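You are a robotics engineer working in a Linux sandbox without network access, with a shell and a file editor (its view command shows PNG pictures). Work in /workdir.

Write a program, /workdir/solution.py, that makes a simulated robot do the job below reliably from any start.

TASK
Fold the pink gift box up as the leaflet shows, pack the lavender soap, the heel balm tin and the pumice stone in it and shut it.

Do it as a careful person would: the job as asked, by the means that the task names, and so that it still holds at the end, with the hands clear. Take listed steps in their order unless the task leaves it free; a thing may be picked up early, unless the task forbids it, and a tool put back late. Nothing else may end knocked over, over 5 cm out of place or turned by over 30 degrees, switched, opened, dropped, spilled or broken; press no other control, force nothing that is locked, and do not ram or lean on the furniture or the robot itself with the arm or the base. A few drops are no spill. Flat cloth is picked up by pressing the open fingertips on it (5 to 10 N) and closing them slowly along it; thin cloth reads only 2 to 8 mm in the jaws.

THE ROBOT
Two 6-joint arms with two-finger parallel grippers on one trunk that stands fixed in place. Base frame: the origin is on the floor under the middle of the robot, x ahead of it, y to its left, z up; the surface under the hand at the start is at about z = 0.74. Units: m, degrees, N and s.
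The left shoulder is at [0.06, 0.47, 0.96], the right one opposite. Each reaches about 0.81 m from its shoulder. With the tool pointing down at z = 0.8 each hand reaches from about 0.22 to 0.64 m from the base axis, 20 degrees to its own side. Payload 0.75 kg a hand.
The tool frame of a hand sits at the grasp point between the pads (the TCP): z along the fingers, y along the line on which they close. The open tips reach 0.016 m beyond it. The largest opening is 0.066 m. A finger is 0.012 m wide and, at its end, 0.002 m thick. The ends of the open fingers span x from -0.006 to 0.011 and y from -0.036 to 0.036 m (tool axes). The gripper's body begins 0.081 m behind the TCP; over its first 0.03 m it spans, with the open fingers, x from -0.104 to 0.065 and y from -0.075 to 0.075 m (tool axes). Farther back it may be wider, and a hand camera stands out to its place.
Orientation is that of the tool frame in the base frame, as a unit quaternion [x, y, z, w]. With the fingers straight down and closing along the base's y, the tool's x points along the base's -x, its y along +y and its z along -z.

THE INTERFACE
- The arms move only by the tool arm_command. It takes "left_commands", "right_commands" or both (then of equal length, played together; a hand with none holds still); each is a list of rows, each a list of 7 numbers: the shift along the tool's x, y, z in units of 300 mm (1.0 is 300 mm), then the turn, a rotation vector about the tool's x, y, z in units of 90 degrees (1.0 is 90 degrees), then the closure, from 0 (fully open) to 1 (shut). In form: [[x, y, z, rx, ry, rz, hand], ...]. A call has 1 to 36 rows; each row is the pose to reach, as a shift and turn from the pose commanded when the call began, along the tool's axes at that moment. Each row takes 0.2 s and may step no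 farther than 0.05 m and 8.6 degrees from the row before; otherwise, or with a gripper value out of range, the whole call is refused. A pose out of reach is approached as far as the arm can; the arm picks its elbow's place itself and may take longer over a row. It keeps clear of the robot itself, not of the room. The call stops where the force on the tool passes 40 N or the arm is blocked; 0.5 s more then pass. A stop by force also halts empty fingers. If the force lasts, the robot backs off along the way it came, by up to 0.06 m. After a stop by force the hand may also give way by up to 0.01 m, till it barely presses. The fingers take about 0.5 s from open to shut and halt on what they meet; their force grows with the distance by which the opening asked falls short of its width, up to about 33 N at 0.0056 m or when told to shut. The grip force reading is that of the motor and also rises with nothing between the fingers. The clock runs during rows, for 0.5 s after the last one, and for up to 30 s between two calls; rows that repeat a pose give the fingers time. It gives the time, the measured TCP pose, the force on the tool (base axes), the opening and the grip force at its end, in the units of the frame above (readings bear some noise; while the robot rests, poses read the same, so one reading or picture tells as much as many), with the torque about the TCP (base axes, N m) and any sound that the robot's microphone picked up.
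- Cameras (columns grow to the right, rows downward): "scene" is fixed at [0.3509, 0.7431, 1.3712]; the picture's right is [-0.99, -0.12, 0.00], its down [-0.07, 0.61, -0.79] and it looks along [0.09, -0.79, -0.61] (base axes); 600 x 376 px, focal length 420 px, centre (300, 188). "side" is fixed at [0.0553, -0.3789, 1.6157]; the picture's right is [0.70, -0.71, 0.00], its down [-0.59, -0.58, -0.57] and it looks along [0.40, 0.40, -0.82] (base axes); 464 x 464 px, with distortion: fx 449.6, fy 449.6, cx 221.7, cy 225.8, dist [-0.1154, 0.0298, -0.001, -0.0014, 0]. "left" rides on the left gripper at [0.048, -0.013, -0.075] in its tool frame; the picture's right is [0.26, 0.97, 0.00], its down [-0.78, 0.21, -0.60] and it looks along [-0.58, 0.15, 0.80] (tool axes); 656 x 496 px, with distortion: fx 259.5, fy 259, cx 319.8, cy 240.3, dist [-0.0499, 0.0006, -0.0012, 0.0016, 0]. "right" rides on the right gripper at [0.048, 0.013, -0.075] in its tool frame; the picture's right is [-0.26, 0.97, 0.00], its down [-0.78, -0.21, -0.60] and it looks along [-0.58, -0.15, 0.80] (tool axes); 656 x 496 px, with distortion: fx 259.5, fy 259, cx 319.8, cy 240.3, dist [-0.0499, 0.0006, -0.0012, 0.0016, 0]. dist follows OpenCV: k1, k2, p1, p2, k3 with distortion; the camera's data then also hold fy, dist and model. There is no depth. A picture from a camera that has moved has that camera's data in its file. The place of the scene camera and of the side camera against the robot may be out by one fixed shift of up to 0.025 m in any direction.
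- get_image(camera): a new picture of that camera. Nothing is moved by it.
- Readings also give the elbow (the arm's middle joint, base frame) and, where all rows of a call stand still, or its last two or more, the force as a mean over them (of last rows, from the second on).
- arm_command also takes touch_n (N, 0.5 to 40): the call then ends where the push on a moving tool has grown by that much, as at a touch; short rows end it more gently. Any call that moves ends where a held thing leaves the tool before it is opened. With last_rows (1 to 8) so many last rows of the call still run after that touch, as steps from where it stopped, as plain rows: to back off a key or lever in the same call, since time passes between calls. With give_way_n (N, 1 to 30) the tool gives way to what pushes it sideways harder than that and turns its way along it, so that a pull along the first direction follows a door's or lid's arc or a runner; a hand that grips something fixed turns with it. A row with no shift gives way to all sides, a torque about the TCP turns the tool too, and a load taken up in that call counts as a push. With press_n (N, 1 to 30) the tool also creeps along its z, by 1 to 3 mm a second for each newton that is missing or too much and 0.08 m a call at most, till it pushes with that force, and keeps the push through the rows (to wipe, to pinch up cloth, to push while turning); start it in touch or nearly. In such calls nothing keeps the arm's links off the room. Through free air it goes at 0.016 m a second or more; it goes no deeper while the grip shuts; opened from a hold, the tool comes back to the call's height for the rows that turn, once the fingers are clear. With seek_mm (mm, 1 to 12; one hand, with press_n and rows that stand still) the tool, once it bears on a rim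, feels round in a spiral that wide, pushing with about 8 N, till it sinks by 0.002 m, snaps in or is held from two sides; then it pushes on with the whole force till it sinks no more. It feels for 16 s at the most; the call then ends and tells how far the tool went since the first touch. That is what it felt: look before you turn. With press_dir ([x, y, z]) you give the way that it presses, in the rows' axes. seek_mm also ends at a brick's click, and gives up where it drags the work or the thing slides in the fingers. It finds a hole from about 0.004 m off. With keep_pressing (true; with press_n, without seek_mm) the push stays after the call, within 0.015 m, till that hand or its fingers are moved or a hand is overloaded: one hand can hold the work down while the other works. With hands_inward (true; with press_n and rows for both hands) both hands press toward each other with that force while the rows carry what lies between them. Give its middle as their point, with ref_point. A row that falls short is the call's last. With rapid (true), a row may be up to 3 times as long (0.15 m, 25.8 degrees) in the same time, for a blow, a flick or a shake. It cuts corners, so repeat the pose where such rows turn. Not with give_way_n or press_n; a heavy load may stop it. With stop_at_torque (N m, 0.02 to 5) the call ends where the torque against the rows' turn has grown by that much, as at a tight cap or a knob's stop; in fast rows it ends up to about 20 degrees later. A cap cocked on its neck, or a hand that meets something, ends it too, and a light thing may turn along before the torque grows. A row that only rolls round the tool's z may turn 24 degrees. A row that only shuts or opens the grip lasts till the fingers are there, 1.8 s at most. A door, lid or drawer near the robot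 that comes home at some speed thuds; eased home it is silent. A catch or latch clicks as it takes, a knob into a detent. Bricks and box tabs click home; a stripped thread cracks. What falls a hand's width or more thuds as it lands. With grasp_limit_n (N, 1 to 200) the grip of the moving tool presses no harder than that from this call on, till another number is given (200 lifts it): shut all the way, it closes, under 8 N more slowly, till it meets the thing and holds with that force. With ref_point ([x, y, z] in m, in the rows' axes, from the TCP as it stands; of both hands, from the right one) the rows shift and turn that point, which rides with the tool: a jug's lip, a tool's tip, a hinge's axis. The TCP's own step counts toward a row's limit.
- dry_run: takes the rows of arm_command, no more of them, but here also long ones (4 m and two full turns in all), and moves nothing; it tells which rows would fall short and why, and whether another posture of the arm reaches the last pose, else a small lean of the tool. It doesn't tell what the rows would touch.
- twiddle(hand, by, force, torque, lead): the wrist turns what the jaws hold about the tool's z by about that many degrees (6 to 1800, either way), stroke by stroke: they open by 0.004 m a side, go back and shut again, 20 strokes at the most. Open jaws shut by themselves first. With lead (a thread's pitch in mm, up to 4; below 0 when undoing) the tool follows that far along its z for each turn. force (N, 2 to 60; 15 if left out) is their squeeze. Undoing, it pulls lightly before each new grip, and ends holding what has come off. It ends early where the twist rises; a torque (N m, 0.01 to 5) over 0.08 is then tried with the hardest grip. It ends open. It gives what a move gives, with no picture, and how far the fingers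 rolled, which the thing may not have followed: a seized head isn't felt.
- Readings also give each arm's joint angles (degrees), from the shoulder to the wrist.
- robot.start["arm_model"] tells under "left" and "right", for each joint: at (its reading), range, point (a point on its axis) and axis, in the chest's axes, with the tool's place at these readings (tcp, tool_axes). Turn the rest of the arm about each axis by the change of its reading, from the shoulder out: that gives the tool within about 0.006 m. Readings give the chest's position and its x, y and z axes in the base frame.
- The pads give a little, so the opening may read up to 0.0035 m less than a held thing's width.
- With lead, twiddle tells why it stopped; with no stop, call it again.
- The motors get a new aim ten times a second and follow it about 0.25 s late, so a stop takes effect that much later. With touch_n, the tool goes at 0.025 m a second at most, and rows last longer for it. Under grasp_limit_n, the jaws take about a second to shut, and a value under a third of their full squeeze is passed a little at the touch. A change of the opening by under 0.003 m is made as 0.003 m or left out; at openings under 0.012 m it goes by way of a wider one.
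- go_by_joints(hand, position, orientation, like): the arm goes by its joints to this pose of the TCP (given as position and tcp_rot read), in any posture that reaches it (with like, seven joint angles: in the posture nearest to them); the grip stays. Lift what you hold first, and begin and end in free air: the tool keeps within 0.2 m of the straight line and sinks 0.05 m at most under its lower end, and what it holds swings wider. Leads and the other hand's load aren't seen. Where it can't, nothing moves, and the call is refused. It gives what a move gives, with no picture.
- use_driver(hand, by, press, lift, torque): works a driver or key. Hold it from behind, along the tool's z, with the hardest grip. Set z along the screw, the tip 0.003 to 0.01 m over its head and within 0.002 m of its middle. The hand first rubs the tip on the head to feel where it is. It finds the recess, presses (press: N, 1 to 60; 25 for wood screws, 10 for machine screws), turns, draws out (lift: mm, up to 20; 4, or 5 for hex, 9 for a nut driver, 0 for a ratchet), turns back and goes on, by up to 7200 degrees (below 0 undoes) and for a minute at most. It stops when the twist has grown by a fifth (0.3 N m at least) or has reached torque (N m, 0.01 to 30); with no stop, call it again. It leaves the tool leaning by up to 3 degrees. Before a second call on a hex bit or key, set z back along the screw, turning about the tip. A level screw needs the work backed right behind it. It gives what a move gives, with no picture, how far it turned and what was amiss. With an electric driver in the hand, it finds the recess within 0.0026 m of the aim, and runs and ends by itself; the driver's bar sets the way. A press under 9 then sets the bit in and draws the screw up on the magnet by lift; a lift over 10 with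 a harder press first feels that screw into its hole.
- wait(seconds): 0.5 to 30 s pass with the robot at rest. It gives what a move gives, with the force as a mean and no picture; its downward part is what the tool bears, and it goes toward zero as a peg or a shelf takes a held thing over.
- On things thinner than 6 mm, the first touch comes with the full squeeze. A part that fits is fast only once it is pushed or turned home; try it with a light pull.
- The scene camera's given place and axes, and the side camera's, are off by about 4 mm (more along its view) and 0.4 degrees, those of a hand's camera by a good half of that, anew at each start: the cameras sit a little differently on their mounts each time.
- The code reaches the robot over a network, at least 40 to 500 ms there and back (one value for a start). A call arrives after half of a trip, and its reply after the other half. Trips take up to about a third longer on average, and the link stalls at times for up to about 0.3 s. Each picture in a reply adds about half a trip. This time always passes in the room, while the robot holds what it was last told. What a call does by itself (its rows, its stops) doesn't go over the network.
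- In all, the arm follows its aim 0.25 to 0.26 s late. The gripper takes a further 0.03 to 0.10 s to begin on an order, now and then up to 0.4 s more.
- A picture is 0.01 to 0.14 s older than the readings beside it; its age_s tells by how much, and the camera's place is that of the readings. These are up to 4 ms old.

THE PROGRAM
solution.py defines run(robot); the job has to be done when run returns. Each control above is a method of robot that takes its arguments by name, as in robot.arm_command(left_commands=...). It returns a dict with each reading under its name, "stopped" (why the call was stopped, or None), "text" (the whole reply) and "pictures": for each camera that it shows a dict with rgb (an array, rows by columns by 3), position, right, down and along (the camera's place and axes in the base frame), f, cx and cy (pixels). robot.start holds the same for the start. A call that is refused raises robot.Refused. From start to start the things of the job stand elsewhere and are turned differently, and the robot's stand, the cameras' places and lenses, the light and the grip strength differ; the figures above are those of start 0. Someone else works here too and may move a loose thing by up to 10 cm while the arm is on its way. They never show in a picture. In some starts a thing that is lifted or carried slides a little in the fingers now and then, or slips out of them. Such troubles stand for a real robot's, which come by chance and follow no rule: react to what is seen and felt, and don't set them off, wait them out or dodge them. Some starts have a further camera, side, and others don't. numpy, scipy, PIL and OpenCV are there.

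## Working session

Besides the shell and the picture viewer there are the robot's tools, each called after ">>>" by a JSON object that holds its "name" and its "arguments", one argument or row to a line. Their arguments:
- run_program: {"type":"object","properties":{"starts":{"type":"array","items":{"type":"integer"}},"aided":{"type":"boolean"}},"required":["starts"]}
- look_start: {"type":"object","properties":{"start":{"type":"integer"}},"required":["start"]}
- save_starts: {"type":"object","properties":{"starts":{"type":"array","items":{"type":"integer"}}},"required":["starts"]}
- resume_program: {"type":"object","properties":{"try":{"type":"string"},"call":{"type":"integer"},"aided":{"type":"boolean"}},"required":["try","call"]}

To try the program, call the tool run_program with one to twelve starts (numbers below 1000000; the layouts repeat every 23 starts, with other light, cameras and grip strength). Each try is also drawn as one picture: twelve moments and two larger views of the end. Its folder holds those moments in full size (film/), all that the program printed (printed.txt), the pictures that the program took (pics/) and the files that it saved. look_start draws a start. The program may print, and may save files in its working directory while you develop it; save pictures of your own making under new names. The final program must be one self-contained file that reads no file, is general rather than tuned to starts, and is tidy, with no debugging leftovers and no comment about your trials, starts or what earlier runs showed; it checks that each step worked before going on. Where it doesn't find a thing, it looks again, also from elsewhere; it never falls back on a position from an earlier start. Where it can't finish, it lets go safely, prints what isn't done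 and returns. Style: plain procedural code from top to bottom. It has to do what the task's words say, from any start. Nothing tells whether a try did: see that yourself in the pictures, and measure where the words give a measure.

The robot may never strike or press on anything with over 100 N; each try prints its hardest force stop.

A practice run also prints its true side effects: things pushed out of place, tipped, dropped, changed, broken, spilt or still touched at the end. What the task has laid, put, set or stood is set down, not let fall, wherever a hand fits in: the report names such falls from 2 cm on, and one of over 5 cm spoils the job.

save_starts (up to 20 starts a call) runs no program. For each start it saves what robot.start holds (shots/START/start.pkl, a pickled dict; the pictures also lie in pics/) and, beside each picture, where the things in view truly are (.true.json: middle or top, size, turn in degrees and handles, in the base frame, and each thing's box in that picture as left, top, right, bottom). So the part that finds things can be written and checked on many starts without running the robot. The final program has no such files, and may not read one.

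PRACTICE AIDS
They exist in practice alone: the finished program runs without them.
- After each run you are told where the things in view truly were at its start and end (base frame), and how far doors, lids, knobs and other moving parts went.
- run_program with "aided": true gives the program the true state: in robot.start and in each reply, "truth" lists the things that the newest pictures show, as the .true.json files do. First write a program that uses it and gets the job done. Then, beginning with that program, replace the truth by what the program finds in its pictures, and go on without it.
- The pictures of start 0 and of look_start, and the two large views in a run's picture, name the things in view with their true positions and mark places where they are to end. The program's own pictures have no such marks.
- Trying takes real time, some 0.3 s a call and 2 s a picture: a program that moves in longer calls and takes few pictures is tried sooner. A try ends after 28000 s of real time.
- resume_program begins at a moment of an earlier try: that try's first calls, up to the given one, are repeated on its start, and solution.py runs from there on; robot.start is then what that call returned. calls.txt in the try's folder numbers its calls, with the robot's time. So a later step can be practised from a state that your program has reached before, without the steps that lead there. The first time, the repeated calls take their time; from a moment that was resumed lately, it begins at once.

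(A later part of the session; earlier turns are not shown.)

```bash
cd /workdir && cat ops.py
```

```text
from lib2 import *
def lean(tilt,toward,cam):
    "tool leaning by tilt toward an azimuth, with its camera side toward the azimuth cam (box frame, degrees)"
    a,c=np.radians([toward,cam]); R=frame(-UP,np.cross(-UP,[np.cos(c),np.sin(c),0]))
    return rotm(np.radians(tilt)*np.array([-np.sin(a),np.cos(a),0]))@R
def low(R,y=0):
    "the lower corner of a fingertip"
    return np.array([5.5-4.5*np.clip(R[2,0]*10,-1,1),y,16])
def ang(n): return S['T'][n]['now']
def hold(spots,F=8,z=3):
    for h,(x,y,R) in spots.items(): swing(h,W((x,y,120),R,low(R),g=0))
    play({h:[W((x,y,z+10),R,low(R),v=15)] for h,(x,y,R) in spots.items()})
    settle(*spots,tol=0.002,n=1)
    play({h:[W((x,y,z),R,low(R),v=4),stay_(W((x,y,z),R,low(R)),F=(0,0,-F),n=2)] for h,(x,y,R) in spots.items()})
    for h,(x,y,R) in spots.items(): log('hold',h,tipB(h,low(R)),force(h),angles())
def stay_(w,F,n=1): return (w[0],w[1],w[2],S['box'][0]@np.array(F,float),25,n)
def unhold(*hands):
    play({h:[stay(h,F=Z3),Wb(aim(h)[0]+UP*0.11,aim(h)[1],v=20)] for h in hands})
def setbox(x,y,yaw): S['box']=(rotm(UP*np.radians(yaw)),np.array([x,y,0.74]))
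def boxpose():
    R,t=S['box']; return np.array([t[0],t[1],np.degrees(np.arctan2(R[1,0],R[0,0]))])
def relook():
    if not S.get('fake'): rebox()
def drag(hands,goal):
    start=boxpose(); R0={h:aim(h)[1] for h in hands}; P={h:inB(aim(h)[0]+R0[h]@low(R0[h])/1000) for h in hands}; F0={h:S['F'][h] for h in hands}; ways={h:[] for h in hands}
    n=int(max(2,np.linalg.norm(goal[:2]-start[:2])/0.012,abs(goal[2]-start[2])/3))
    for s in np.arange(1,n+1)/n:
        old={h:B(P[h]) for h in hands}; setbox(*(start+(np.array(goal)-start)*s))
        for h in hands:
            d=B(P[h])-old[h]; d/=np.linalg.norm(d)+1e-4
            ways[h].append(Wb(B(P[h])-R0[h]@low(R0[h])/1000,R0[h],F=F0[h]-0.4*F0[h][2]*d,v=40))
    for h in hands: ways[h].append(Wb(*ways[h][-1][:2],F=F0[h],n=2))
    play(ways); log('dragged',goal,angles(),[(P[h],tipB(h,low(R0[h]))) for h in hands]); relook()
def liftR(u,al,be,s):
    a=np.radians(al); z=-np.sin(a)*u-np.cos(a)*UP; y=s*(np.cos(a)*u-np.sin(a)*UP)
    return frame(np.cos(np.radians(be))*z-np.sin(np.radians(be))*np.cross(UP,u),y)
def park(h,cam=None):
    sg=1 if h=='left' else -1; p,R=aim(h); q=S['aim'][h].copy(); q1=ik(h,np.array([0.36,sg*0.27,0.9]),lean(15,sg*120,sg*120),[1,0.5,1.4,0,1.0,0])[0]; q1[5]=q[5] if cam is None else cam
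    go(h,*[Wb(*fk(h,q+(q1-q)*s)[:2],v=40) for s in np.linspace(0,1,9)[1:]])
def swing(h,w,j6=None):
    "to a waypoint by the joints, so that the wrist turns the way that it can"
    q=S['aim'][h]; sg=1 if h=='left' else -1; d=w[0][:2]-[0.06,sg*0.47]; best=None
    for j in (0,-2,2):
        q1,e=ik(h,w[0],w[1],[-sg*np.arctan2(d[1],d[0]),0.6,1.3,0,1.0,j])
        if e<5e-4 and q1[4]>0: best=q1; break
    if best is None: raise RuntimeError(f'no posture {h} {w[0]}')
    n=int(np.ceil(np.degrees(np.abs(best-q).max())/5))+1
    go(h,*[Wb(*fk(h,q+(best-q)*s)[:2],g=w[2],F=Z3,v=40) for s in np.linspace(0,1,n+1)[1:]])
def relax(h,up=0.0):
    "aim at where the hand is, with the joints' friction unloaded"
    S['aim'][h]=qread(h)+S['off'][h]; J=fk(h,S['aim'][h])[2]; d=np.linalg.solve(J,[0,0,1,0,0,0.])
    S['lag'][h]=up*DEAD*np.tanh(d/0.5); S['F'][h]=Z3
def tangent(h,u):
    t=S['box'][0].T@fk(h,S['aim'][h])[2][:3,0]; t/=np.linalg.norm(t); return t*np.sign(t@u)

def fake(): return S.get('fake')
def opening(h): return S['grip'][h] if fake() else S['last'][h+'_gripper_width']*1000
def pry(h,O,u,L,R,s,N,name,top=42):
    pt=low(R,33*s)
    def tip(): d=tipB(h,pt)-O; return np.array([d@u-L,d@np.cross(UP,u),d[2]+1.5])
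    go(h,W(O+(L+4)*u+40*UP,R,pt,g=66,F=Z3),W(O+(L+3.5)*u+6*UP,R,pt,v=10)); settle(h)
    go(h,W(O+(L+3.5)*u-2*UP,R,pt,v=3,F=(0,0,-1))); m=f'{name} touch {tip()}'
    relax(h,0.5); go(h,stay(h),stay(h,F=tangent(h,-u)*4.5,n=3)); S['aim'][h]=qread(h)+S['off'][h]; m+=f' push {tip()}'
    P=tipB(h,pt); way=[stay(h,F=-N*u-2*UP,n=3)]
    for th in np.arange(4,top+1,4):
        a=np.radians(th); e,n=u*np.cos(a)+UP*np.sin(a),UP*np.cos(a)-u*np.sin(a); way.append(W(P+L*(e-u),R,pt,F=-N*e+n*min(4,th/3)*N/12))
    go(h,*way,(*way[-1][:5],6)); m+=f' | {tip()} {force(h)} {0 if fake() else ang(name):.0f}'
    go(h,stay(h,F=Z3,n=2),W(O+(L+14)*u+25*UP,R,pt,v=8)); log(m,'' if fake() else angles(name))
def fold(h,name,along,L,top,al,be,s,N=12,wait=8,Fc=3,holder=None):
    _,o,u,_=PANELS[name]; u=np.array([*u,0.]); O=np.array([*o,1.5])+along*np.abs(np.cross(UP,u)); R=liftR(u,al,be,s); pt=low(R,33*s); r=L-11
    slope=np.radians(al+5); down=-np.sin(slope)*u-np.cos(slope)*UP
    def arc(th,F,v=8):
        a=np.radians(th); e=np.cos(a)*u+np.sin(a)*UP; n=np.cos(a)*UP-np.sin(a)*u; g=np.interp(th,[60,110],[66,26])
        P=O+r*e-1.5*n if th>85-al else O+L*e-1.5*n+11*down
        return W(P,R,low(R,g/2*s),g=g,F=F[0]*e+F[1]*n,v=v)
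    def where():
        d=tipB(h,low(R,opening(h)/2*s))-O; return np.array([np.hypot(d@u,d[2]),(np.degrees(np.arctan2(d[2],d@u)+1.5/np.hypot(d@u,d[2]))+90)%360-90])
    swing(h,W(O+(L+4)*u+100*UP,R,pt,g=66)); pry(h,O,u,L,R,s,N,name)
    go(h,W(O+(L+10)*u+2*UP,R,pt,v=8),W(O+(L-3)*u+1*UP,R,pt,v=5),*[arc(t,(-6*np.interp(t,[30,70],[1,0]),Fc),v=6) for t in range(20,71,10)],*[arc(t,(0,Fc)) for t in np.linspace(80,top,8)]); log('  over',where(),angles(name),force(h))
    extra=0
    for _ in range(3):
        e=top-where()[1]
        if e<2: break
        extra+=min(e,8); go(h,arc(top+extra,(0,Fc))); log('  more',where(),angles(name),force(h))
    call('wait',seconds=wait); log('  held',where(),angles(name))
    go(h,*[arc(t,(0,0),v=10) for t in np.linspace(top-10,70,6)],W(O+r*0.5*u+90*UP,R,pt)); log('  set',angles(name))
    S.setdefault('ang',{})[name]=90
def ear(h,sx,sy,R,top=162,wait=6):
    name=('left' if sx<0 else 'right')+(' front ear' if sy<0 else ' back ear'); s=np.sign(-sx*R[0,1])
    def w(a,b,g,z=33,v=8): return W((sx*(91.5-a),sy*(73.3+b),z),R,(5.5,s*g/2,16),g=g,v=v)
    end=1.5+42*np.sin(np.radians(top))
    swing(h,w(-36,36,8,110)); go(h,w(-36,36,8,60,25),w(-36,36,8),w(-18,45,10),w(0,47,18),w(14,46,28),w(30,31,44),w(40,10,52),w(42,-1,50),w(38,-13,41),w(29,-25,30),w(end,-32,end+0.5,v=4))
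    go(h,stay(h,n=2)); m=f'{name} {tipB(h,(5.5,s*opening(h)/2,16))} w={opening(h):.1f} '+('' if fake() else f'{ang(name):.0f}')
    call('wait',seconds=wait); m+='' if fake() else f' {ang(name):.0f}'
    go(h,w(29,-25,36),w(40,-8,50),w(42,16,52),w(42,16,52,90,20)); log(m,angles(name,name.split()[0]+' side')); S['ang'][name]=90

def axes(u,th):
    a=np.radians(th); return u*np.cos(a)+UP*np.sin(a),UP*np.cos(a)-u*np.sin(a)
def tilt(h,holder,name,u,hinge,L,along,al,be,s,top=55,N=5,raised=0,wait=3):
    "creases the flap that the holder pins, by lifting the opposite edge"
    u=np.array(u,float); O=np.array([*hinge,1.5])+along*np.abs(np.cross(UP,u)); R=liftR(u,al,be,s); pt=low(R,33*s)
    slope=np.radians(al+5); down=-np.sin(slope)*u-np.cos(slope)*UP
    def tip(): d=tipB(h,pt)-O; return np.array([d@u-L,d@np.cross(UP,u),d[2]+1.5])
    def where(): d=tipB(h,pt)-O; return np.array([np.hypot(d@u,d[2]),np.degrees(np.arctan2(d[2],d@u))])
    swing(h,W(O+(L+4)*u+100*UP,R,pt,g=66))
    go(h,W(O+(L+4)*u+40*UP,R,pt,g=66,F=Z3),W(O+(L+4)*u+6*UP,R,pt,v=10)); settle(h)
    if raised: go(h,W(O+(L-6)*u+4*UP,R,pt,v=4)); m=f'{name} near {tip()}'
    else: go(h,W(O+(L+4)*u-2*UP,R,pt,v=3,F=(0,0,-1))); m=f'{name} touch {tip()}'
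    relax(h,0.5); go(h,stay(h),stay(h,F=tangent(h,-u)*(2.5 if raised else 4),n=3)); S['aim'][h]=qread(h)+S['off'][h]; m+=f' push {tip()} {angles()}'
    P=tipB(h,pt); L1=(P-O)@u
    def arc(th,N):
        e,n=axes(u,th); return W(P+L1*(e-u)+down*(0 if raised else np.interp(th,[15,45],[0,12])),R,pt,F=-N*e+n*min(1,th/10),v=14)
    go(h,stay(h,F=-N*u,n=2),*[arc(t,N*np.interp(t,[20,45],[1,0.3])) for t in [1,2.5,*np.linspace(5,top,16)]])
    log(m,'|',where(),force(h),force(holder),angles(name)); call('wait',seconds=wait); m=f'  held {where()} {angles(name)}'
    go(h,*[arc(t,0) for t in np.linspace(top,12,10)]); m+=f' back {where()} {angles(name)}'
    p,R1=aim(h); go(h,Wb(p+S['box'][0]@u*0.025,R1,v=10),Wb(p+S['box'][0]@u*0.025+UP*0.1,R1)); park(h)
    p,R1=aim(holder); go(holder,stay(holder,F=Z3,n=4),Wb(p+UP*0.04+S['box'][0]@u*0.003,R1,v=4),Wb(p+UP*0.11,R1)); log(m,'set',angles(name))
def overfold(h,name,along,L,top,al,be,s,wait=8,Fc=3,th0=22):
    _,o,u,_=PANELS[name]; u=np.array([*u,0.]); O=np.array([*o,1.5])+along*np.abs(np.cross(UP,u)); R=liftR(u,al,be,s); pt=low(R,33*s); r=L-11
    slope=np.radians(al+5); down=-np.sin(slope)*u-np.cos(slope)*UP
    def arc(th,F,v=8):
        e,n=axes(u,th); g=np.interp(th,[60,110],[66,26])
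        P=O+r*e-1.5*n if th>85-al else O+L*e-1.5*n+12*down
        return W(P,R,low(R,g/2*s),g=g,F=F[0]*e+F[1]*n,v=v)
    def where():
        d=tipB(h,low(R,opening(h)/2*s))-O; return np.array([np.hypot(d@u,d[2]),(np.degrees(np.arctan2(d[2],d@u)+1.5/np.hypot(d@u,d[2]))+90)%360-90])
    swing(h,W(O+(L+8)*u+100*UP,R,pt,g=66))
    go(h,W(O+(L+8)*u+35*UP,R,pt),W(O+(L+8)*u+4*UP,R,pt,v=8)); settle(h,tol=0.002)
    go(h,*[arc(t,(-4*np.interp(t,[30,70],[1,0]),Fc*np.interp(t,[th0,th0+15],[0,1])),v=5) for t in np.linspace(th0,70,7)],*[arc(t,(0,Fc)) for t in np.linspace(80,top,8)]); m=f'{name} over {where()} {angles(name)} {force(h)}'
    extra=0
    for _ in range(3):
        e=top-where()[1]
        if e<2: break
        extra+=min(e,8); go(h,arc(top+extra,(0,Fc))); m+=f' more {where()} {0 if fake() else ang(name):.0f}'
    call('wait',seconds=wait); m+=f' held {where()} {0 if fake() else ang(name):.0f}'
    go(h,*[arc(t,(0,0),v=10) for t in np.linspace(top-10,70,6)],W(O+r*0.5*u+90*UP,R,pt)); log(m,'set',angles(name))
    S.setdefault('ang',{})[name]=90
def ear(h,sx,sy,top=150,wait=5,b=36,z=33):
    name=('left' if sx<0 else 'right')+(' front ear' if sy<0 else ' back ear'); side=name.split()[0]+' side'
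    a0=-15 if fake() else ang(name)
    def w(psi,g,z=z,v=25,n=1):
        a=np.radians(psi); d=np.array([-sx*np.sin(a),sy*np.cos(a),0])
        return W(np.array([sx*91.5,sy*73.3,z])+b*d,frame(-UP,np.cross(-UP,d*sx)),g=g,v=v,n=n)
    swing(h,w(a0,44,110)); go(h,w(a0,44,62),w(a0,44,v=10)); settle(h,tol=0.002,n=1)
    go(h,w(a0,0,n=5),w(a0,0,n=2)); m=f'{name} {a0} w={opening(h):.1f} {tipB(h)}'
    go(h,*[w(p,0) for p in np.linspace(a0,top,30)[1:]]); m+=f' | {tipB(h)} plan {inB(aim(h)[0]+aim(h)[1]@TIP/1000)} w={opening(h):.1f} T={S["last"][h+"_wrist_torque"][2]} '+('' if fake() else f'{ang(name):.0f} side {ang(side):.0f}')
    call('wait',seconds=wait); m+='' if fake() else f' {ang(name):.0f}'
    go(h,*[w(p,0) for p in np.linspace(top,88,12)[1:]],w(88,30,n=4),w(88,30,62,v=10),w(88,30,110)); log(m,angles(name,side)); S['ang'][name]=90
FRONT=np.array([0,-1.,0])
def chain(x,wall,roll,r):
    "a point on the outer face of the inner wall, with the face's axes"
    e,n=axes(FRONT,wall+roll)
    return np.array([x,-76.5,1.5])+48.2*axes(FRONT,wall)[0]+6.7*axes(FRONT,wall+min(roll*0.85,90))[0]+r*e-1.5*n,e,n
def fr(): return '' if fake() else ' '.join(f'{ang(n):.1f}' for n in ('front wall','wall top','inner wall','left front ear','right front ear','left side','right side'))+angles()
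def front1(h,al=24,be=-12,s=1,N=8,x=0):
    u=FRONT; O=np.array([x,-76.5,1.5]); L=101; R=liftR(u,al,be,s); pt=low(R,33*s)
    def tip(): return tipB(h,low(R,opening(h)/2*s))
    swing(h,W(O+(L+4)*u+100*UP,R,pt,g=66))
    go(h,W(O+(L+4)*u+30*UP,R,pt,g=66,F=Z3),W(O+(L+4)*u+6*UP,R,pt,v=10)); settle(h)
    go(h,W(O+(L+4)*u-2*UP,R,pt,v=3,F=(0,0,-1))); m=f'front touch {tip()}'
    relax(h,0.5); go(h,stay(h),stay(h,F=tangent(h,-u)*4,n=3)); S['aim'][h]=qread(h)+S['off'][h]; log(m,tip())
    P=tipB(h,pt); L1=(P-O)@u
    def arc(th):
        e,n=axes(u,th*1.2); return W(P+L1*(axes(u,th)[0]-u)-e*3*th/30,R,pt,F=-N*e+n*min(2.5,th/5),v=10)
    go(h,stay(h,F=-N*u,n=2),*[arc(t) for t in [1,3,6,10,15,20,25,30,33]]); log('  33',tip(),force(h),fr()); call('wait',seconds=2); log('  33',tip(),force(h),fr())
    go(h,W(O+(L+5)*u+45*UP,R,pt,F=Z3,v=6),W(O+(L+14)*u+20*UP,R,pt,v=8),W(O+(L+10)*u+1*UP,R,pt,v=8)); settle(h); log('  out',tip(),fr())
    def under(wall,roll,F,d):
        P,e,n=chain(x,wall,roll,46); return W(P+d*R[:,2],R,pt,F=F[0]*e+F[1]*n,v=6)
    go(h,under(5,5,(-2,0),9),under(15,12,(-3,1),11),under(30,15,(-2,2),13)); log('  under',tip(),force(h),fr())
    go(h,under(45,15,(0,2.5),14)); log('  45',tip(),force(h),fr())
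    def w(wall,roll,F,g):
        P,e,n=chain(x,wall,roll,33); return W(P,R,low(R,g/2*s),g=g,F=F*n,v=8)
    go(h,w(60,15,2.5,66),w(75,15,2.5,60),w(88,15,3,45)); log('  90',tip(),force(h),fr())
    go(h,w(90,25,4,35),w(90,45,4,30)); log('  135',tip(),force(h),fr()); call('wait',seconds=3)
    go(h,w(90,25,2,35),w(80,15,0,45),w(60,10,0,66),w(45,5,0,66),W((x,-175,75),R,pt),W((x,-175,130),R,pt)); log('  free',fr())
def front2(h,be=-12,s=1,x=0):
    def w(wall,roll,F,g=0,al=30,r=33,v=8):
        R=liftR(FRONT,al,be,s); P,e,n=chain(x,wall,roll,r); return W(P,R,(5.5,-s*(g/2+np.interp(roll,[80,120],[2,0])),16),g=g,F=F*n,v=v)
    def tip(): return tipB(h,(5.5,-s*opening(h)/2,16))
    R=liftR(FRONT,30,be,s); go(h,W((x,-175,130),R,g=0),W((x,-175,65),R))
    go(h,w(45,5,0),w(60,10,1.5),w(75,15,2),w(88,25,3)); log('  up',tip(),force(h),fr())
    go(h,w(90,50,3,0,22,v=5),w(90,68,3,0,10,v=5),(*w(90,68,3,58,10)[:5],6),w(90,70,3,58,28,v=5)); log('  astride',tip(),force(h),fr())
    def two(roll,zq,F,gap=0):
        P,e,n=chain(x,90,roll,35); d=P[1:]-[-78-gap,zq]; g=np.hypot(*d); R=liftR(FRONT,np.degrees(np.arctan2(d[1],d[0])),be,s)
        return W(P,R,(5.5,-s*g/2,16),g=g,F=(0,0,-F),v=4,n=2)
    go(h,*[two(roll,zq,F) for roll,zq,F in ((75,40,3),(90,32,3),(105,25,4),(120,21,4),(135,19,3),(150,20,2))],through=True); log('  roll',tip(),f'{opening(h):.1f}',S['last'][h+'_finger_force'],force(h),fr())
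    def rock(al,g,y,F=0,n=3): return W((x,y,15),liftR(FRONT,al,be,s),g=g,F=(0,0,-F),n=n)
    for al,y,F in ((-5,-67,0),(2,-68,0),(8,-70,0),(3,-72,5),(-2,-73,12),(-7,-73,16),(0,-73,22),(5,-73,22),(-5,-73,22)):
        go(h,rock(al,0,y,F)); log('  rock',al,tip(),f'{opening(h):.1f}',S['last'][h+'_finger_force'],force(h),fr())
    go(h,rock(0,0,-73,5)); pic(h); go(h,stay(h,g=40,F=Z3,n=4)); log('  open',fr()); p,R=aim(h); go(h,Wb(p+UP*0.1,R)); log('  free',fr())
def carry(goal,h='right'):
    "slides the box by its front wall"
    R=liftR(FRONT,0,0,-1); w=lambda z,g,**k: W((0,-73,z),R,g=g,**k)
    swing(h,w(110,40)); go(h,w(65,40),w(28,40,v=10),w(28,0,n=5),w(28,0,n=2)); start=boxpose(); way=[]
    n=int(max(2,np.linalg.norm(goal[:2]-start[:2])/0.012,abs(goal[2]-start[2])/3))
    for s in np.arange(1,n+1)/n: setbox(*(start+(np.array(goal)-start)*s)); way.append(w(29,0))
    go(h,*way); settle(h); go(h,w(28,40,n=4),w(65,40,v=10),w(110,40)); log('carried',goal,angles()); relook()
def pry2(h,holder,name,along,L,al,be,s,N=14,Fn=7,top=38,hinge=None):
    _,o,u,_=PANELS[name]; u=np.array([*u,0.]); O=np.array([*o,1.5])+along*np.abs(np.cross(UP,u)); R=liftR(u,al,be,s); pt=low(R,33*s)
    def tip(): d=tipB(h,pt)-O; return np.array([d@u-L,d@np.cross(UP,u),d[2]+1.5])
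    swing(h,W(O+(L+4)*u+100*UP,R,pt,g=66))
    go(h,W(O+(L+4)*u+30*UP,R,pt,g=66,F=Z3),W(O+(L+4)*u+6*UP,R,pt,v=10)); settle(h)
    go(h,W(O+(L+4)*u-2*UP,R,pt,v=3,F=(0,0,-1))); m=f'{name} touch {tip()}'
    relax(h,0.5); go(h,stay(h),stay(h,F=tangent(h,-u)*4,n=3)); S['aim'][h]=qread(h)+S['off'][h]; m+=f' push {tip()}'
    P=tipB(h,pt); L1=(P-O)@u; F0=S['box'][0].T@S['F'][holder]
    def arc(th):
        e,n=axes(u,th); return W(P+L1*(e-u),R,pt,F=-N*e+n*Fn*min(1,th/14),v=14)
    play({h:[stay(h,F=-N*u,n=3),*[arc(t) for t in np.linspace(0,top,9)[1:]]],holder:[stay(holder,F=F0+u*N*0.5,n=3)]})
    m+=f' | {tip()} {force(h)} {force(holder)} '+('' if fake() else f'{ang(name):.0f}'); call('wait',seconds=2); m+='' if fake() else f' {ang(name):.0f}'
    play({h:[(*arc(top)[:3],Z3,25,4),W(O+(L+12)*u+25*UP,R,pt,v=8)],holder:[stay(holder,F=F0,n=3)]}); log(m,'set',angles(name))
def over2(h,name,along,L,top,al,be,s,wait=8,Fc=3,th0=12):
    _,o,u,_=PANELS[name]; u=np.array([*u,0.]); O=np.array([*o,1.5])+along*np.abs(np.cross(UP,u)); R=liftR(u,al,be,s); pt=low(R,33*s); r=L-11
    slope=np.radians(al+5); down=-np.sin(slope)*u-np.cos(slope)*UP
    def arc(th,F,v=8):
        e,n=axes(u,th); g=np.interp(th,[60,110],[66,22])
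        P=O+r*e-1.5*n if th>85-al else O+L*e-1.5*n+np.interp(th,[th0,35],[L*np.sin(np.radians(th0))-2,12])*down
        return W(P,R,low(R,g/2*s),g=g,F=F[0]*e+F[1]*n,v=v)
    def where():
        d=tipB(h,low(R,opening(h)/2*s))-O; return np.array([np.hypot(d@u,d[2]),(np.degrees(np.arctan2(d[2],d@u)+1.5/np.hypot(d@u,d[2]))+90)%360-90])
    a=lambda: '' if fake() else f'{ang(name):.0f}'
    if np.linalg.norm(tipB(h,pt)-O-L*u)>50: swing(h,W(O+(L+8)*u+100*UP,R,pt,g=66))
    go(h,W(O+(L+8)*u+20*UP,R,pt),W(O+(L+8)*u+1*UP,R,pt,v=8)); settle(h)
    go(h,arc(th0,(-5,0),v=5),*[arc(t,(-5*np.interp(t,[35,70],[1,0]),Fc*np.interp(t,[th0,th0+20],[0,1])),v=5) for t in np.linspace(th0,70,8)[1:]]); m=f'{name} 70 {where()} {a()}'
    go(h,*[arc(t,(0,Fc)) for t in np.linspace(80,top,8)]); m+=f' over {where()} {a()} {force(h)}'
    extra=0
    for _ in range(3):
        e=top-where()[1]
        if e<2: break
        extra+=min(e,8); go(h,arc(top+extra,(0,Fc))); m+=f' more {where()} {a()}'
    call('wait',seconds=wait); m+=f' held {where()} {a()}'
    go(h,*[arc(t,(0,0),v=10) for t in np.linspace(top-10,80,6)],W(O+r*0.4*u+90*UP,R,pt)); log(m,'set',angles(name))
    S.setdefault('ang',{})[name]=95

def wallR(n,lean_deg,toward,s):
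    "tool over an upright wall with the normal n, leaning along the wall"
    a=np.radians(lean_deg); return frame(-np.cos(a)*UP-np.sin(a)*np.array(toward,float),s*np.array(n,float))
def pinch(h,P,R,g=36):
    P=np.array(P,float); back=-R[:,2]
    swing(h,W(P+UP*75,R,g=g)); go(h,W(P+UP*32,R),W(P,R,v=10)); settle(h,tol=0.002,n=1); go(h,W(P,R,g=0,n=5),W(P,R,n=2)); return opening(h)
def unpinch(h,g=30):
    p,R=aim(h); go(h,stay(h,g=g,F=Z3,n=4),Wb(p+UP*0.03,R,v=10),Wb(p+UP*0.075,R))
def tipped(name,th,flex):
    "the pose of the base when the panel lies flat and its crease is bent by th"
    k=min(1,th/14); R,t=panel_poses({name:th,**{n:k*a for n,a in flex.items()}})[name]
    return R.T,-R.T@t
def rock(h,holder,name,spot,P,R,top=40,flex={},F=14,wait=2,goal=None):
    P=np.array(P,float); hold({holder:spot},F=F); ang0=S.pop('ang',None)
    def at(th,flex=flex):
        Rb,tb=tipped(name,th,flex); return W(Rb@P+tb,Rb@R,v=20)
    for _ in range(3):
        w=pinch(h,P,R)
        if not go(h,*[at(t) for t in np.linspace(0,top,11)[1:]]): break
        log('  slipped',opening(h),tipB(h),angles(name)); go(h,stay(h,g=36,n=3)); relook()
    if fake():
        import off; Rb,tb=tipped(name,top,flex); keep=S['box']; S['box']=(keep[0]@Rb,keep[0]@tb/1000+keep[1]); m=off.metrics({k:(S['aim'][k],S['grip'][k]) for k in HANDS},{**ang0,name:top,**flex}); S['box']=keep
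        print('  top',name,{k:round(v) for k,v in m.items() if v<off.LIM[k.split('.')[-1]]*1.5})
    m=f'{name} w={w:.1f} top '+angles(name,'back wall','lid')+f' {force(h)} {force(holder)} {tipB(holder,low(spot[2]))}'
    call('wait',seconds=wait); m+='' if fake() else f' {ang(name):.0f}'
    rest=0.55*(top-11); go(h,*[at(t,{}) for t in np.linspace(top-5,rest,5)]); m+='' if fake() else f' back {ang(name):.0f}'
    unhold(holder)
    if goal is not None: setbox(*goal)
    go(h,*[at(t,{}) for t in np.linspace(rest*0.7,0,5)]); unpinch(h); S['ang']=ang0; log(m,'set',angles(name,'back wall','lid'))
def lidpoint(a1,a2,r,x=0):
    e,n=axes(np.array([0,1.,0]),a1+a2); return np.array([x,76.5,1.5])+48*axes(np.array([0,1.,0]),a1)[0]+r*e-1.5*n,e,n
def lid(): return '' if fake() else ' '.join(f'{ang(n):.1f}' for n in ('back wall','lid','lid flap','left lid wing','right lid wing','inner wall'))+angles()
X=np.array([1.,0,0]); Y=np.array([0,1.,0])
def slide(goal,h='right',keep=False,y=-10,z=44):
    R=wallR(X,50 if keep else 30,-Y,-1); P=np.array([-91.5,y,z if keep else 32]); pinch(h,P,R); start=boxpose(); way=[]
    n=int(max(2,np.linalg.norm(goal[:2]-start[:2])/0.012,abs(goal[2]-start[2])/3))
    for s in np.arange(1,n+1)/n: setbox(*(start+(np.array(goal)-start)*s)); way.append(W(P+UP,R))
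    go(h,*way); settle(h)
    if not keep: unpinch(h)
    log('slid',goal,angles()); relook()
def close(cam=90):
    h='left'; Rh=wallR(X,50,-Y,-1); pinch('right',(-91.5,-10,42),Rh); go('right',stay('right',F=(0,0,-8),n=2)); relook(); ang0=S.pop('ang')
    def w(a1,a2,r,al,gap=0,F=0,fwd=0,v=12):
        P,e,n=lidpoint(a1,a2,r); R=lean(al,90,cam); return W(P-gap*n,R,(10,0,16) if cam<0 else (1,0,16),g=0,F=F*n+fwd*e,v=v)
    def step(*ws,pic=False):
        go(h,*ws); log('  lid',tipB(h),force(h),force('right'),lid())
        if pic: call('get_image',camera='scene')
    R=lean(60,90,cam)
    swing(h,W((0,300,110),R,g=0)); go(h,W((0,290,32),R,v=20)); step(W((0,250,28),R,v=10),W((0,232,30),R,v=8))
    step(w(20,0,108,60,0,1),w(35,2,108,60,0,1.5,1),w(50,4,108,60,0,1.5,1))
    step(w(62,6,109,56,0,1.5,1),w(75,8,110,52,0,2,1),w(88,10,111,48,0,2,1))
    step(w(90,20,113,44,0,2.5,1),w(90,32,115,40,0,2.5,1),pic=True)
    p,R1=aim('right'); go('right',stay('right',g=24,F=Z3,n=4),Wb(p-R1[:,2]*0.05,R1,v=12),Wb(p-R1[:,2]*0.11,R1)); park('right'); log('  left alone',lid())
    step(w(90,45,115,40,0,2.5,0,v=8),w(90,62,115,40,0,2.5,0.5,v=8)); save('N'); tuck(cam)
def tuck(cam=90):
    h='left'; Rt=lean(52,-90,90)
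    def w(a2,F=2.5,fwd=0.5,v=8):
        P,e,n=lidpoint(90,a2,115); return W(P,lean(40,90,cam),(10,0,16),g=0,F=F*n+fwd*e,v=v,n=2)
    def t(a2,a3,d=26,F=0,gap=0,v=8):
        P=lidpoint(90,a2,143)[0]+1.5*lidpoint(90,a2,0)[2]; e,n=axes(Y,90+a2+a3); return W(P+d*e-(1.5+gap)*n,Rt,(10,0,16),g=0,F=F*n,v=v,n=2)
    def step(l,r,pic=False):
        play({k:v for k,v in (('left',l),('right',r)) if v}); log('  tuck',tipB(h),tipB('right'),force(h),force('right'),lid())
        if pic: call('get_image',camera='right')
    swing('right',W((0,-150,140),Rt,g=0)); step(None,[t(64,80,gap=25,v=15)],True); settle('right',tol=0.002)
    step([w(64,fwd=2)],[t(64,80),t(64,95,F=2),t(64,110,F=3)],True)
    step([w(70,fwd=2),w(74,fwd=2)],[t(70,110,F=3),t(74,108,22,F=3)]); step([w(78,fwd=2)],[t(78,105,14,F=3)],True)
    p,R=aim('right'); step([w(79,4)],[Wb(p-R[:,2]*0.03,R,F=Z3,v=8),Wb(p-R[:,2]*0.08,R)])
    for a2 in (84,90): step([w(a2,6)],None)
    for F in (12,18): step([stay_(w(90),F=(0,0,-F),n=3)],None)
    call('wait',seconds=5); unhold(h); pic('scene'); log('  free',lid(),S['T']['lid']['centre']); call('wait',seconds=10); pic('scene'); log('  free',lid(),S['T']['lid']['centre'])
SPOTS={'heel balm tin':(-46,-18,50),'pumice stone':(42,-19,41),'lavender soap':(0,35,46)}
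def pack(name,h='right'):
    it=S['T'][name]; c=np.array([*it['centre'][:2],0.74]); x,y,wd=SPOTS[name]; sh=np.array([0.06,-0.47,0.96]); a=np.radians(it['yaw']+90)
    if name=='heel balm tin': a=np.pi/2
    d=(sh-c)*[1,1,0]; d/=np.linalg.norm(d); R=frame(-UP,np.array([np.cos(a),np.sin(a),0])*np.sign(np.sin(a+0.6)))
    for t in range(0,40,2):
        R1=rotm(np.radians(t)*np.cross(UP,d))@R
        if np.linalg.norm(c+UP*0.09-R1[:,2]*0.216-sh)<0.585 and np.linalg.norm(c+UP*0.01-R1[:,2]*0.216-sh)<0.588: break
    R=R1; z=0.008+0.02*abs(R[2,1]); at=lambda dz,**k: Wb(c+UP*(z+dz)-R@TIP/1000,R,**k)
    swing(h,at(0.09,g=66)); go(h,at(0.035)); settle(h)
    if not fake():
        pic(h)
        if np.linalg.norm(np.array(S['T'][name]['centre'][:2])-c[:2])>0.005: log('moved',name); go(h,at(0.09)); return pack(name)
    go(h,at(0,v=8)); settle(h,tol=0.002,n=1); go(h,at(0,g=0,n=5),at(0,n=2)); m=f'{name} lean {t} w={opening(h):.1f} f={S["last"][h+"_finger_force"]}'
    go(h,at(0.1,v=15)); m+=f' up w={opening(h):.1f}'
    tilt=np.degrees(np.arctan2(R[2,0],-R[2,2])); Rp=frame(-UP,Y)@rotm(Y*np.radians(tilt))
    if abs(Rp[2,0]-R[2,0])>0.05: Rp=frame(-UP,Y)@rotm(-Y*np.radians(tilt))
    put=lambda dz,**k: W((x,y,3+z*1000+dz),Rp,**k)
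    swing(h,put(85)); go(h,put(50)); settle(h); go(h,put(10,v=8),put(-1,v=4,F=(0,0,-1))); m+=f' down {tipB(h)} {force(h)} '+('' if fake() else f"{S['T'][name]['centre']}")
    go(h,put(0,g=wd+7,F=Z3,n=4),put(50,v=10),put(90)); it=S['T'][name]; log(m,'->',inB(np.array(it['centre'])),it['yaw'],it['tilt'],angles())
```

```bash
cd /workdir && cat off.py opt.py vis0.py tmpl.py top.py mont.py L; cat solution.py
```

```text
"offline stand-in for the robot, with clearance checks"
import lib2, pickle, sys
from lib2 import *
from scipy.spatial import cKDTree
def boxpts(x0,x1,y0,y1,z0,z1,s=9):
    g=np.meshgrid(*[np.linspace(a,b,int(np.ceil((b-a)/s))+1) for a,b in ((x0,x1),(y0,y1),(z0,z1))]); P=np.stack([a.ravel() for a in g],1)
    return P[(np.isclose(P,[x0,y0,z0])|np.isclose(P,[x1,y1,z1])).any(1)]
BODY=np.vstack([boxpts(-25,25,-78,78,-97,-73),boxpts(-40,20,-28,28,-215,-97),boxpts(-118,-40,-25,25,-137,-95)])
def handpts(h,g):
    s=-1 if h=='left' else 1; F=[]
    for z in np.arange(16,-73,-6.):
        t=min(1,(16-z)/61); a=boxpts(1-29*t,10+18*t,g/2+5*t,g/2+2+27*t,z,z); F+=[a,a*[1,-1,1]]
    return np.vstack([BODY,boxpts(20,65,s*13-13,s*13+13,-92,-72)]),np.vstack(F)
def world(h,q,g):
    p,R,_,P=fk(h,q); b,f=handpts(h,g); arm=np.linspace(P[2],P[4],20)
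    return b/1000@R.T+p,f/1000@R.T+p,arm
def cardpts(ang):
    out=[]
    for n,(R,t) in panel_poses(ang).items():
        o=np.array(PANELS[n][3]); c=o.mean(0); e=np.vstack([np.linspace(a,b,int(np.linalg.norm(b-a)/5)+2) for a,b in zip(o,np.roll(o,-1,0))])
        P=np.vstack([c+(e-c)*s for s in (1,0.75,0.5,0.25)]); out.append(np.c_[P,P[:,0]*0+1.5]@R.T+t)
    return np.vstack(out)/1000@S['box'][0].T+S['box'][1]
def metrics(Q,ang=None):
    Wd={h:world(h,*Q[h]) for h in Q}; m={}
    for h,(b,f,arm) in Wd.items():
        q=Q[h][0]; P=fk(h,q)[3]; k=h[0]
        m[k+'.reach']=(0.606-np.linalg.norm(P[4]-P[1]))*1000; m[k+'.j5']=abs(np.degrees(q[4])); m[k+'.j46']=175-np.degrees(np.abs(q[[3,5]]).max())
        m[k+'.table']=(b[:,2].min()-0.74)*1000; m[k+'.platf']=np.linalg.norm(np.maximum(np.vstack([b,f])[:,[0,2]]-[0.18,0.833],0),axis=1).min()*1000
        m[k+'.leaflet']=(0.63-(np.vstack([b,f])@[1,0,-0.25]+0.185).max())*1000
        if ang is not None: m[k+'.card']=cKDTree(cardpts(ang)).query(b)[0].min()*1000
    if len(Wd)==2:
        a,b=[np.vstack(Wd[h][:2]) for h in HANDS]; m['hands']=cKDTree(a).query(b)[0].min()*1000
    return m
LIM={'reach':15,'j5':18,'j46':10,'table':25,'platf':25,'leaflet':25,'card':12,'hands':25}
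def hook(qs):
    n=len(next(iter(qs.values()))); worst={}
    for i in sorted(set(list(range(0,n,2))+[n-1])):
        m=metrics({h:qs[h][i] if h in qs else (S['aim'][h],S['grip'][h]) for h in HANDS},S.get('ang'))
        for k,v in m.items():
            if k=='hands' or k[0] in [h[0] for h in qs]: worst[k]=min(worst.get(k,1e9),v)
    bad={k:round(v) for k,v in worst.items() if v<LIM[k.split('.')[-1]]}
    if bad:
        f=sys._getframe(2); st=[]
        while f and len(st)<3:
            if 'lib2' not in f.f_code.co_filename: st.append(f'{f.f_code.co_name}:{f.f_lineno}')
            f=f.f_back
        print('  tight',st,bad)
class Fake:
    def __init__(s,i):
        s.start=pickle.load(open(f'/workdir/shots/{i}/start.pkl','rb')); s.start['truth']=list(truth(i).values()); s.rep=dict(s.start,stopped=None,text='',truth=[]); s.nrows=0
    def put(s,h,q):
        p,R=fk(h,q)[:2]; j=np.zeros(7); j[J6]=np.degrees(q); s.rep.update({h+'_position':p,h+'_tcp_rot':Rot.from_matrix(R).as_quat(),h+'_joint angles':j}); return dict(s.rep)
    def go_by_joints(s,hand,position,orientation,**k): return s.put(hand,ik(hand,np.array(position),Rot.from_quat(orientation).as_matrix(),joints(s.rep,hand))[0])
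    def arm_command(s,**k):
        for h in HANDS:
            if h+'_commands' in k:
                r=np.vstack([np.zeros(7),k[h+'_commands']]); s.put(h,S['aim'][h]-S['off'][h]); n=len(r)-1
                if np.linalg.norm(np.diff(r[:,:3],axis=0),axis=1).max()>0.05/0.3: print('step too long',[f'{f.name}:{f.lineno}' for f in __import__('traceback').extract_stack()[-6:-1]],np.linalg.norm(np.diff(r[:,:3],axis=0),axis=1).argmax(),n)
                rr=Rot.from_rotvec(r[:,3:6]*np.pi/2)
                if np.degrees((rr[:-1].inv()*rr[1:]).magnitude().max())>8.6: print('turn too long')
        s.nrows+=n; return dict(s.rep)
    def wait(s,**k): return dict(s.rep)
    def get_image(s,camera): return dict(stopped=None,text='',pictures={camera:None})
def offline(run,i):
    HOOK[:]=[hook]; S['fake']=True; f=Fake(i); run(f); print('calls',S['n'],'rows',f.nrows)
import sys
from ops import *
import off, pickle
load_arms(pickle.load(open('shots/6/start.pkl','rb')))
SC={'reach':1,'j5':1,'j46':1.5,'table':0.8,'platf':0.8,'leaflet':0.7,'card':1.3,'hands':0.6,'j2':5}
def post(h,w,q=None):
    sg=1 if h=='left' else -1; d=w[0][:2]-[0.06,sg*0.47]
    for q0 in ([q] if q is not None else [[-sg*np.arctan2(d[1],d[0]),0.6,1.3,0,1.0,j] for j in (0,-2,2)]):
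        q1,e=ik(h,w[0],w[1],q0)
        if e<5e-4 and q1[4]>0: return q1,0
    return q1,e+1e-3
def score(h,ways,holder,hw,angs):
    qh,e=post(holder,hw); bad=e; q=None; worst={}
    for w,a in zip(ways,angs):
        q,e=post(h,w,q); bad+=e; m=off.metrics({h:(q,w[2]),holder:(qh,0)},a); m['a.j2']=70-np.degrees(max(q[1],qh[1]))
        for k,v in m.items(): worst[k]=min(worst.get(k,1e9),v)
    v=np.array([x*SC[k.split('.')[-1]] for k,x in worst.items()])
    return -np.log(np.exp(-v/5).sum())*5-bad*3000,{k:round(x) for k,x in worst.items() if x*SC[k.split('.')[-1]]<40}
def search(f,x0,lo,hi,n=260,seed=0):
    r=np.random.default_rng(seed); x=np.array(x0,float); lo,hi=np.array(lo,float),np.array(hi,float); best=f(x)
    for i in range(n):
        y=np.clip(x+(hi-lo)*r.normal(size=len(x))*0.3*(1-i/n*0.85)*(r.random(len(x))<0.35),lo,hi); s=f(y)
        if s[0]>best[0]: x,best=y,s
    return np.round(x),round(best[0],1),best[1]
def foldways(name,along,L,al,be,s,top):
    _,o,u,_=PANELS[name]; u=np.array([*u,0.]); O=np.array([*o,1.5])+along*np.abs(np.cross(UP,u)); R=liftR(u,al,be,s); out=[W(O+(L+10)*u,R,low(R,33*s),g=66)]
    ths=[0]+[t for t in (60,100,135) if t<top]+[top]
    for th in ths[1:]:
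        e,n=axes(u,th); g=np.interp(th,[60,110],[66,22]); out.append(W(O+(L-9)*e,R,low(R,g/2*s),g=g))
    return out,ths
BUILT={n:90 for n in PANELS if 'side' in n or 'ear' in n or n in('front wall','wall top','inner wall')}
if __name__=='__main__':
    k=sys.argv[1]
    name,h,holder,s,L,top,ang0,x0,lo,hi={
    'near':('left lid wing','right','left',1,40,160,BUILT,[420,0,10,10,20,40,230,25,80,-100],[380,-10,0,8,-10,-20,150,0,0,-200],[450,25,35,20,35,70,255,35,160,200]),
    'nearL':('left lid wing','left','right',-1,40,160,BUILT,[420,0,30,10,20,50,150,25,-80,110],[380,-10,0,8,-10,-20,148,0,-160,-200],[450,25,35,20,35,70,255,35,0,200]),
    'far':('right lid wing','left','right',-1,40,160,BUILT,[400,0,25,10,18,-30,155,28,-115,110],[380,-10,0,8,-10,-60,148,0,-160,-200],[450,25,35,20,35,20,255,35,0,200]),
    'flap':('lid flap','left','right',1,40,172,dict(BUILT,**{'left lid wing':95,'right lid wing':95}),[400,0,0,15,0,0,190,30,-115,110],[380,-10,-40,8,-25,-50,185,0,-160,-200],[450,25,40,30,25,50,230,40,0,200])}[k]
    def f(x):
        setbox(x[0]/1000,-0.06,x[1]); ways,ths=foldways(name,x[2],L,x[3],x[4],s,top); R=lean(*x[7:])
        return score(h,ways,holder,W((x[5],x[6],3),R,low(R)),[dict(ang0,**{name:t}) for t in ths])
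    print(k,'[bx yaw along al be hx hy tilt toward cam]',*search(f,x0,lo,hi,n=500))
import numpy as np, cv2, json, glob, pickle
def Kd(c):
    K=np.array([[c['f'],0,c['cx']],[0,c.get('fy',c['f']),c['cy']],[0,0,1.]])
    return K,np.array(c.get('dist',np.zeros(5)),float)
def camR(c):
    R=np.column_stack([c['right'],c['down'],c['along']]); u,_,v=np.linalg.svd(R); return u@v
def project(c,P,R=None,t=None):
    R=camR(c) if R is None else R; t=np.array(c['position']) if t is None else t
    q=(np.asarray(P)-t)@R
    x,y=q[...,0]/q[...,2],q[...,1]/q[...,2]
    K,(k1,k2,p1,p2,k3)=Kd(c); r2=np.minimum(x*x+y*y,4)
    g=1+k1*r2+k2*r2**2+k3*r2**3
    return np.stack([K[0,0]*(x*g+2*p1*x*y+p2*(r2+2*x*x))+K[0,2],K[1,1]*(y*g+p1*(r2+2*y*y)+2*p2*x*y)+K[1,2]],-1)
def truth(i):
    T={}
    for f in glob.glob(f'/workdir/shots/{i}/pics/*.true.json'):
        for t in json.load(open(f))['things']: T[t['name']]=t
    return T
def boxpose(T):
    b=T['pink gift box']; a=np.radians(b['yaw'])
    if 'pink gift box lid' in T and 'pink gift box inner wall' in T:
        d=np.array(T['pink gift box lid']['pivot'][:2])-np.array(T['pink gift box inner wall']['pivot'][:2]); a=np.arctan2(d[1],d[0])-np.pi/2
    return np.array([[np.cos(a),-np.sin(a),0],[np.sin(a),np.cos(a),0],[0,0,1]]),np.array([*b['centre'][:2],0.74])
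def loadpic(f):
    c=json.load(open(f[:-4]+'.json')); c['rgb']=cv2.imread(f)[:,:,::-1].copy(); return c
def rect(c,R,t,s=2,z=0.003):
    xs=np.arange(-170*s,170*s)/s/1000; ys=np.arange(340*s,-210*s,-1)/s/1000
    X,Y=np.meshgrid(xs,ys); P=np.stack([X,Y,X*0+z],-1)@R.T+t
    uv=project(c,P).astype(np.float32)
    return cv2.remap(c['rgb'],uv[...,0],uv[...,1],cv2.INTER_CUBIC)
from vis0 import *
from scipy.spatial.transform import Rotation as Rot
from scipy.optimize import least_squares
from scipy.ndimage import map_coordinates, gaussian_filter
half=np.array([(0,307),(71,307),(81.3,267.4),(87,267.4),(87,260),(127,245),(127,175),(115,150),(100,135),(88,129),(95,127),(127,127),(138,108),(139.5,73),(139.5,-73),(138,-112),(127,-133),(95,-133),(87.5,-133),(86,-178),(68,-178),(68,-181),(34,-181),(34,-178),(0,-178)])/1000
out=np.vstack([half,half[::-1]*[-1,1]])
def samples(poly,step=0.006):
    P=[];N=[]
    for a,b in zip(poly[:-1],poly[1:]):
        L=np.linalg.norm(b-a)
        if L<0.015: continue
        t=(b-a)/L
        for s in np.arange(0.004,L-0.003,step): P.append(a+t*s); N.append([-t[1],t[0]])
    return np.array(P),np.array(N)
P2,N2=samples(out)
cre=[((-91.5,-65),(-91.5,65)),((91.5,-65),(91.5,65)),((-80,76.5),(80,76.5)),((-80,124.5),(80,124.5)),((-75,267.4),(75,267.4)),((-87,140),(-87,250)),((87,140),(87,250)),((-25,-76.6),(25,-76.6)),((-80,-128),(80,-128))]
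CP,CN=map(np.vstack,zip(*[samples(np.array(c)/1000) for c in cre]))
def fit(c,Rb,tb,crease=False):
    R=Rb.T@camR(c); t=Rb.T@(np.array(c['position'])-tb); R0,t0=R.copy(),t.copy()
    im=gaussian_filter(c['rgb'].astype(float),(0.7,0.7,0))
    ch=(im[...,0]-im[...,1])/(im[...,0]+im[...,1]+20); red=im[...,0]
    N=np.c_[N2,0*N2[:,0]]
    for w in (30,20,12,6,4,3,3):
        P=np.c_[P2,np.where(((t[:2]-P2)*N2).sum(1)>0,0.0015,0.003)]
        uv=project(c,P,R,t); T=project(c,P+np.cross(N,[0,0,1])*1e-3,R,t)-uv; n=np.c_[-T[:,1],T[:,0]]; n/=np.linalg.norm(n,axis=1)[:,None]
        n*=np.sign(((project(c,P+N*1e-3,R,t)-uv)*n).sum(1))[:,None]
        s=np.arange(-w-3,w+3.01,0.5); q=uv[:,None]+s[None,:,None]*n[:,None]
        g=lambda I: map_coordinates(I,[q[...,1],q[...,0]],order=1,cval=np.nan)
        C,Rr=g(ch),g(red)
        sc=(Rr[:,4:-8]-Rr[:,8:-4])*(C[:,12:]<-0.08)*(C[:,:-12]>-0.02)*(Rr[:,:-12]>70); sc=np.nan_to_num(sc)
        k=sc.argmax(1); ok=(sc.max(1)>15)&(k>0)&(k<sc.shape[1]-1)&(((P-t)@R)[:,2]>0.05); kk=np.clip(k,1,sc.shape[1]-2); i=np.arange(len(k))
        gr=Rr[:,4:-8]-Rr[:,8:-4]
        a,b,d=gr[i,kk-1],gr[i,kk],gr[i,kk+1]; off=s[6:-6][kk]+0.5*np.clip(np.nan_to_num(0.5*(a-d)/(a-2*b+d-1e-9)),-1,1)
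        m=uv+off[:,None]*n
        PP,mm,nn=P[ok],m[ok],n[ok]
        if len(PP)<30: return None
        def res(x):
            r=((project(c,PP,R@Rot.from_rotvec(x[:3]).as_matrix(),t+x[3:])-mm)*nn).sum(1)
            return np.r_[r,(t+x[3:]-t0)/0.03]
        r=least_squares(res,np.zeros(6),loss='cauchy',f_scale=w/5,x_scale=[1,1,1,.3,.3,.3])
        R=R@Rot.from_rotvec(r.x[:3]).as_matrix(); t=t+r.x[3:]
    return R,t,R0,t0,(np.abs(r.fun)<1).sum(),np.median(np.abs(r.fun))
if __name__=='__main__':
    acc=0;wt=0
    for i in range(40):
        s=pickle.load(open(f'shots/{i}/start.pkl','rb')); Rb,tb=boxpose(truth(i)); c=s['pictures']['left']
        f=fit(c,Rb,tb)
        if f is None: continue
        R,t,R0,t0,n,md=f
        Rt=Rot.from_quat(s['left_tcp_rot']).as_matrix(); tcp=np.array(s['left_position'])
        rel=camR(c).T@(tcp-np.array(c['position']))
        e=Rb@(t+R@rel)+tb-tcp
        print(i,n,round(md,2),'rot',np.round(np.degrees(Rot.from_matrix(Rb@R@camR(c).T).as_rotvec()),1),'cam',np.round(Rb@(t-t0)*1000,1),'tcp',np.round(e*1000,1))
        if n>110 and md<0.5:
            c2=dict(c,position=t,right=R[:,0],down=R[:,1],along=R[:,2]); im=rect(c2,np.eye(3),np.zeros(3),s=3).astype(float)
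            w=((im[...,1]>60)&((im[...,0]>110)|(im[...,1]>1.25*im[...,0]))).astype(np.uint8); w=cv2.morphologyEx(w,cv2.MORPH_CLOSE,np.ones((15,15),np.uint8))[...,None]
            acc=acc+im*w; wt=wt+w
    a=(acc/np.maximum(wt,1)); cv2.imwrite('v/tmpl.png',a[:,:,::-1])
    a=np.clip((a-60)*1.6,0,255).astype(np.uint8)[:,:,::-1].copy()
    cv2.polylines(a,[np.int32(np.c_[(out[:,0]*1000+170)*3,(340-out[:,1]*1000)*3]*16)],True,(255,0,0),1,cv2.LINE_AA,4)
    for p,q in cre: cv2.line(a,(int((p[0]+170)*3),int((340-p[1])*3)),(int((p[0]*.8+q[0]*.2+170)*3),int((340-p[1]*.8-q[1]*.2)*3)),(255,0,0),1)
    cv2.imwrite('v/a.png',a)
import sys
from vis0 import *
from mont import mont
def top(c,z=0.741,s=700):
    xs=np.linspace(1.0,0.0,s); ys=np.linspace(0.7,-0.5,int(s*1.2)); Y,X=np.meshgrid(ys,xs); P=np.stack([X,Y,X*0+z],-1)
    uv=project(c,P).astype(np.float32); uv[((P-c['position'])@camR(c))[...,2]<0.03]=-5
    im=cv2.remap(c['rgb'],uv[...,0],uv[...,1],cv2.INTER_LINEAR)[:,:,::-1].copy()
    for x in np.arange(0,1.01,0.1): r=int((1-x)*s); cv2.line(im,(0,r),(2000,r),(90,90,90),1); cv2.putText(im,f'{x:.1f}',(0,r-2),0,0.45,(0,255,255),1)
    for y in np.arange(-0.5,0.71,0.1): r=int((0.7-y)*s); cv2.line(im,(r,0),(r,2000),(90,90,90),1); cv2.putText(im,f'{y:.1f}',(r,12),0,0.45,(0,255,255),1)
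    return im
if __name__=='__main__':
    ims=[]
    for i in sys.argv[1:]:
        s=pickle.load(open(f'shots/{i}/start.pkl','rb'))['pictures']; ims+=[top(s['scene']),top(s['right'])]
    mont(ims,2,840)
import cv2,glob,numpy as np,sys
def mont(fs,cols=3,w=656,out='/workdir/v/a.png',crop=None):
    ims=[]
    for f in fs:
        im=cv2.imread(f) if isinstance(f,str) else f
        if crop: im=im[crop[1]:crop[3],crop[0]:crop[2]]
        h=int(w*0.756) if crop is None else int(w*im.shape[0]/im.shape[1])
        s=min(w/im.shape[1],h/im.shape[0]); r=cv2.resize(im,None,fx=s,fy=s,interpolation=cv2.INTER_AREA if s<1 else cv2.INTER_CUBIC)
        c=np.zeros((h,w,3),np.uint8); c[:r.shape[0],:r.shape[1]]=r[:h,:w]
        if isinstance(f,str): cv2.putText(c,f.split('/')[-1][:-4],(4,14),0,0.5,(0,255,255),1)
        ims.append(c)
    while len(ims)%cols: ims.append(ims[0]*0)
    cv2.imwrite(out,np.vstack([np.hstack(ims[i:i+cols]) for i in range(0,len(ims),cols)]))
if __name__=='__main__':
    mont(sys.argv[3:],int(sys.argv[1]),int(sys.argv[2]))
#!/bin/bash
for d in $(ls -dt /workdir/runs/* | head -${1:-1} | tac); do echo $d; grep -v calib $d/log.txt | sed 's/  */ /g; s/\[ /[/g; s/ \]/]/g; s/array//g' | cut -c1-${2:-260}; done
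import sys; sys.path.insert(0,'/workdir')
from ops import *
def run(robot):
    if fake():
        startup(robot); S['ang']={n:90 for n in PANELS if 'side' in n or 'ear' in n or n in('front wall','wall top','inner wall')}; setbox(0.402,-0.07,1)
    else: restore(robot,'/workdir/runs/035_start6/J.pkl')
    relook()
    park('left'); hold({'right':(18,152,lean(33,-118,180))},F=12); relook()
    over2('left','left lid wing',35,40,160,12,-6,-1); relook(); park('left')
    over2('left','right lid wing',32,40,152,10,22,-1); relook(); park('left')
    unhold('right'); hold({'right':(-3,187,lean(35,-119,198))},F=14); relook()
    over2('left','lid flap',35,40.3,135,24,-3,1); relook(); park('left'); unhold('right'); park('right'); save('K')
    rock('right','left','back wall',(0,90,lean(22,90,-90)),(-91.5,-30,30),wallR(X,50,-Y,-1),top=55,goal=(0.38,-0.04,0)); relook(); park('left'); save('L')
    for n in SPOTS: pack(n); relook()
    park('right'); save('M')
    close(); pic('scene'); save('O')
if __name__=='__main__':
    import off; off.offline(run,int(sys.argv[1]))
```

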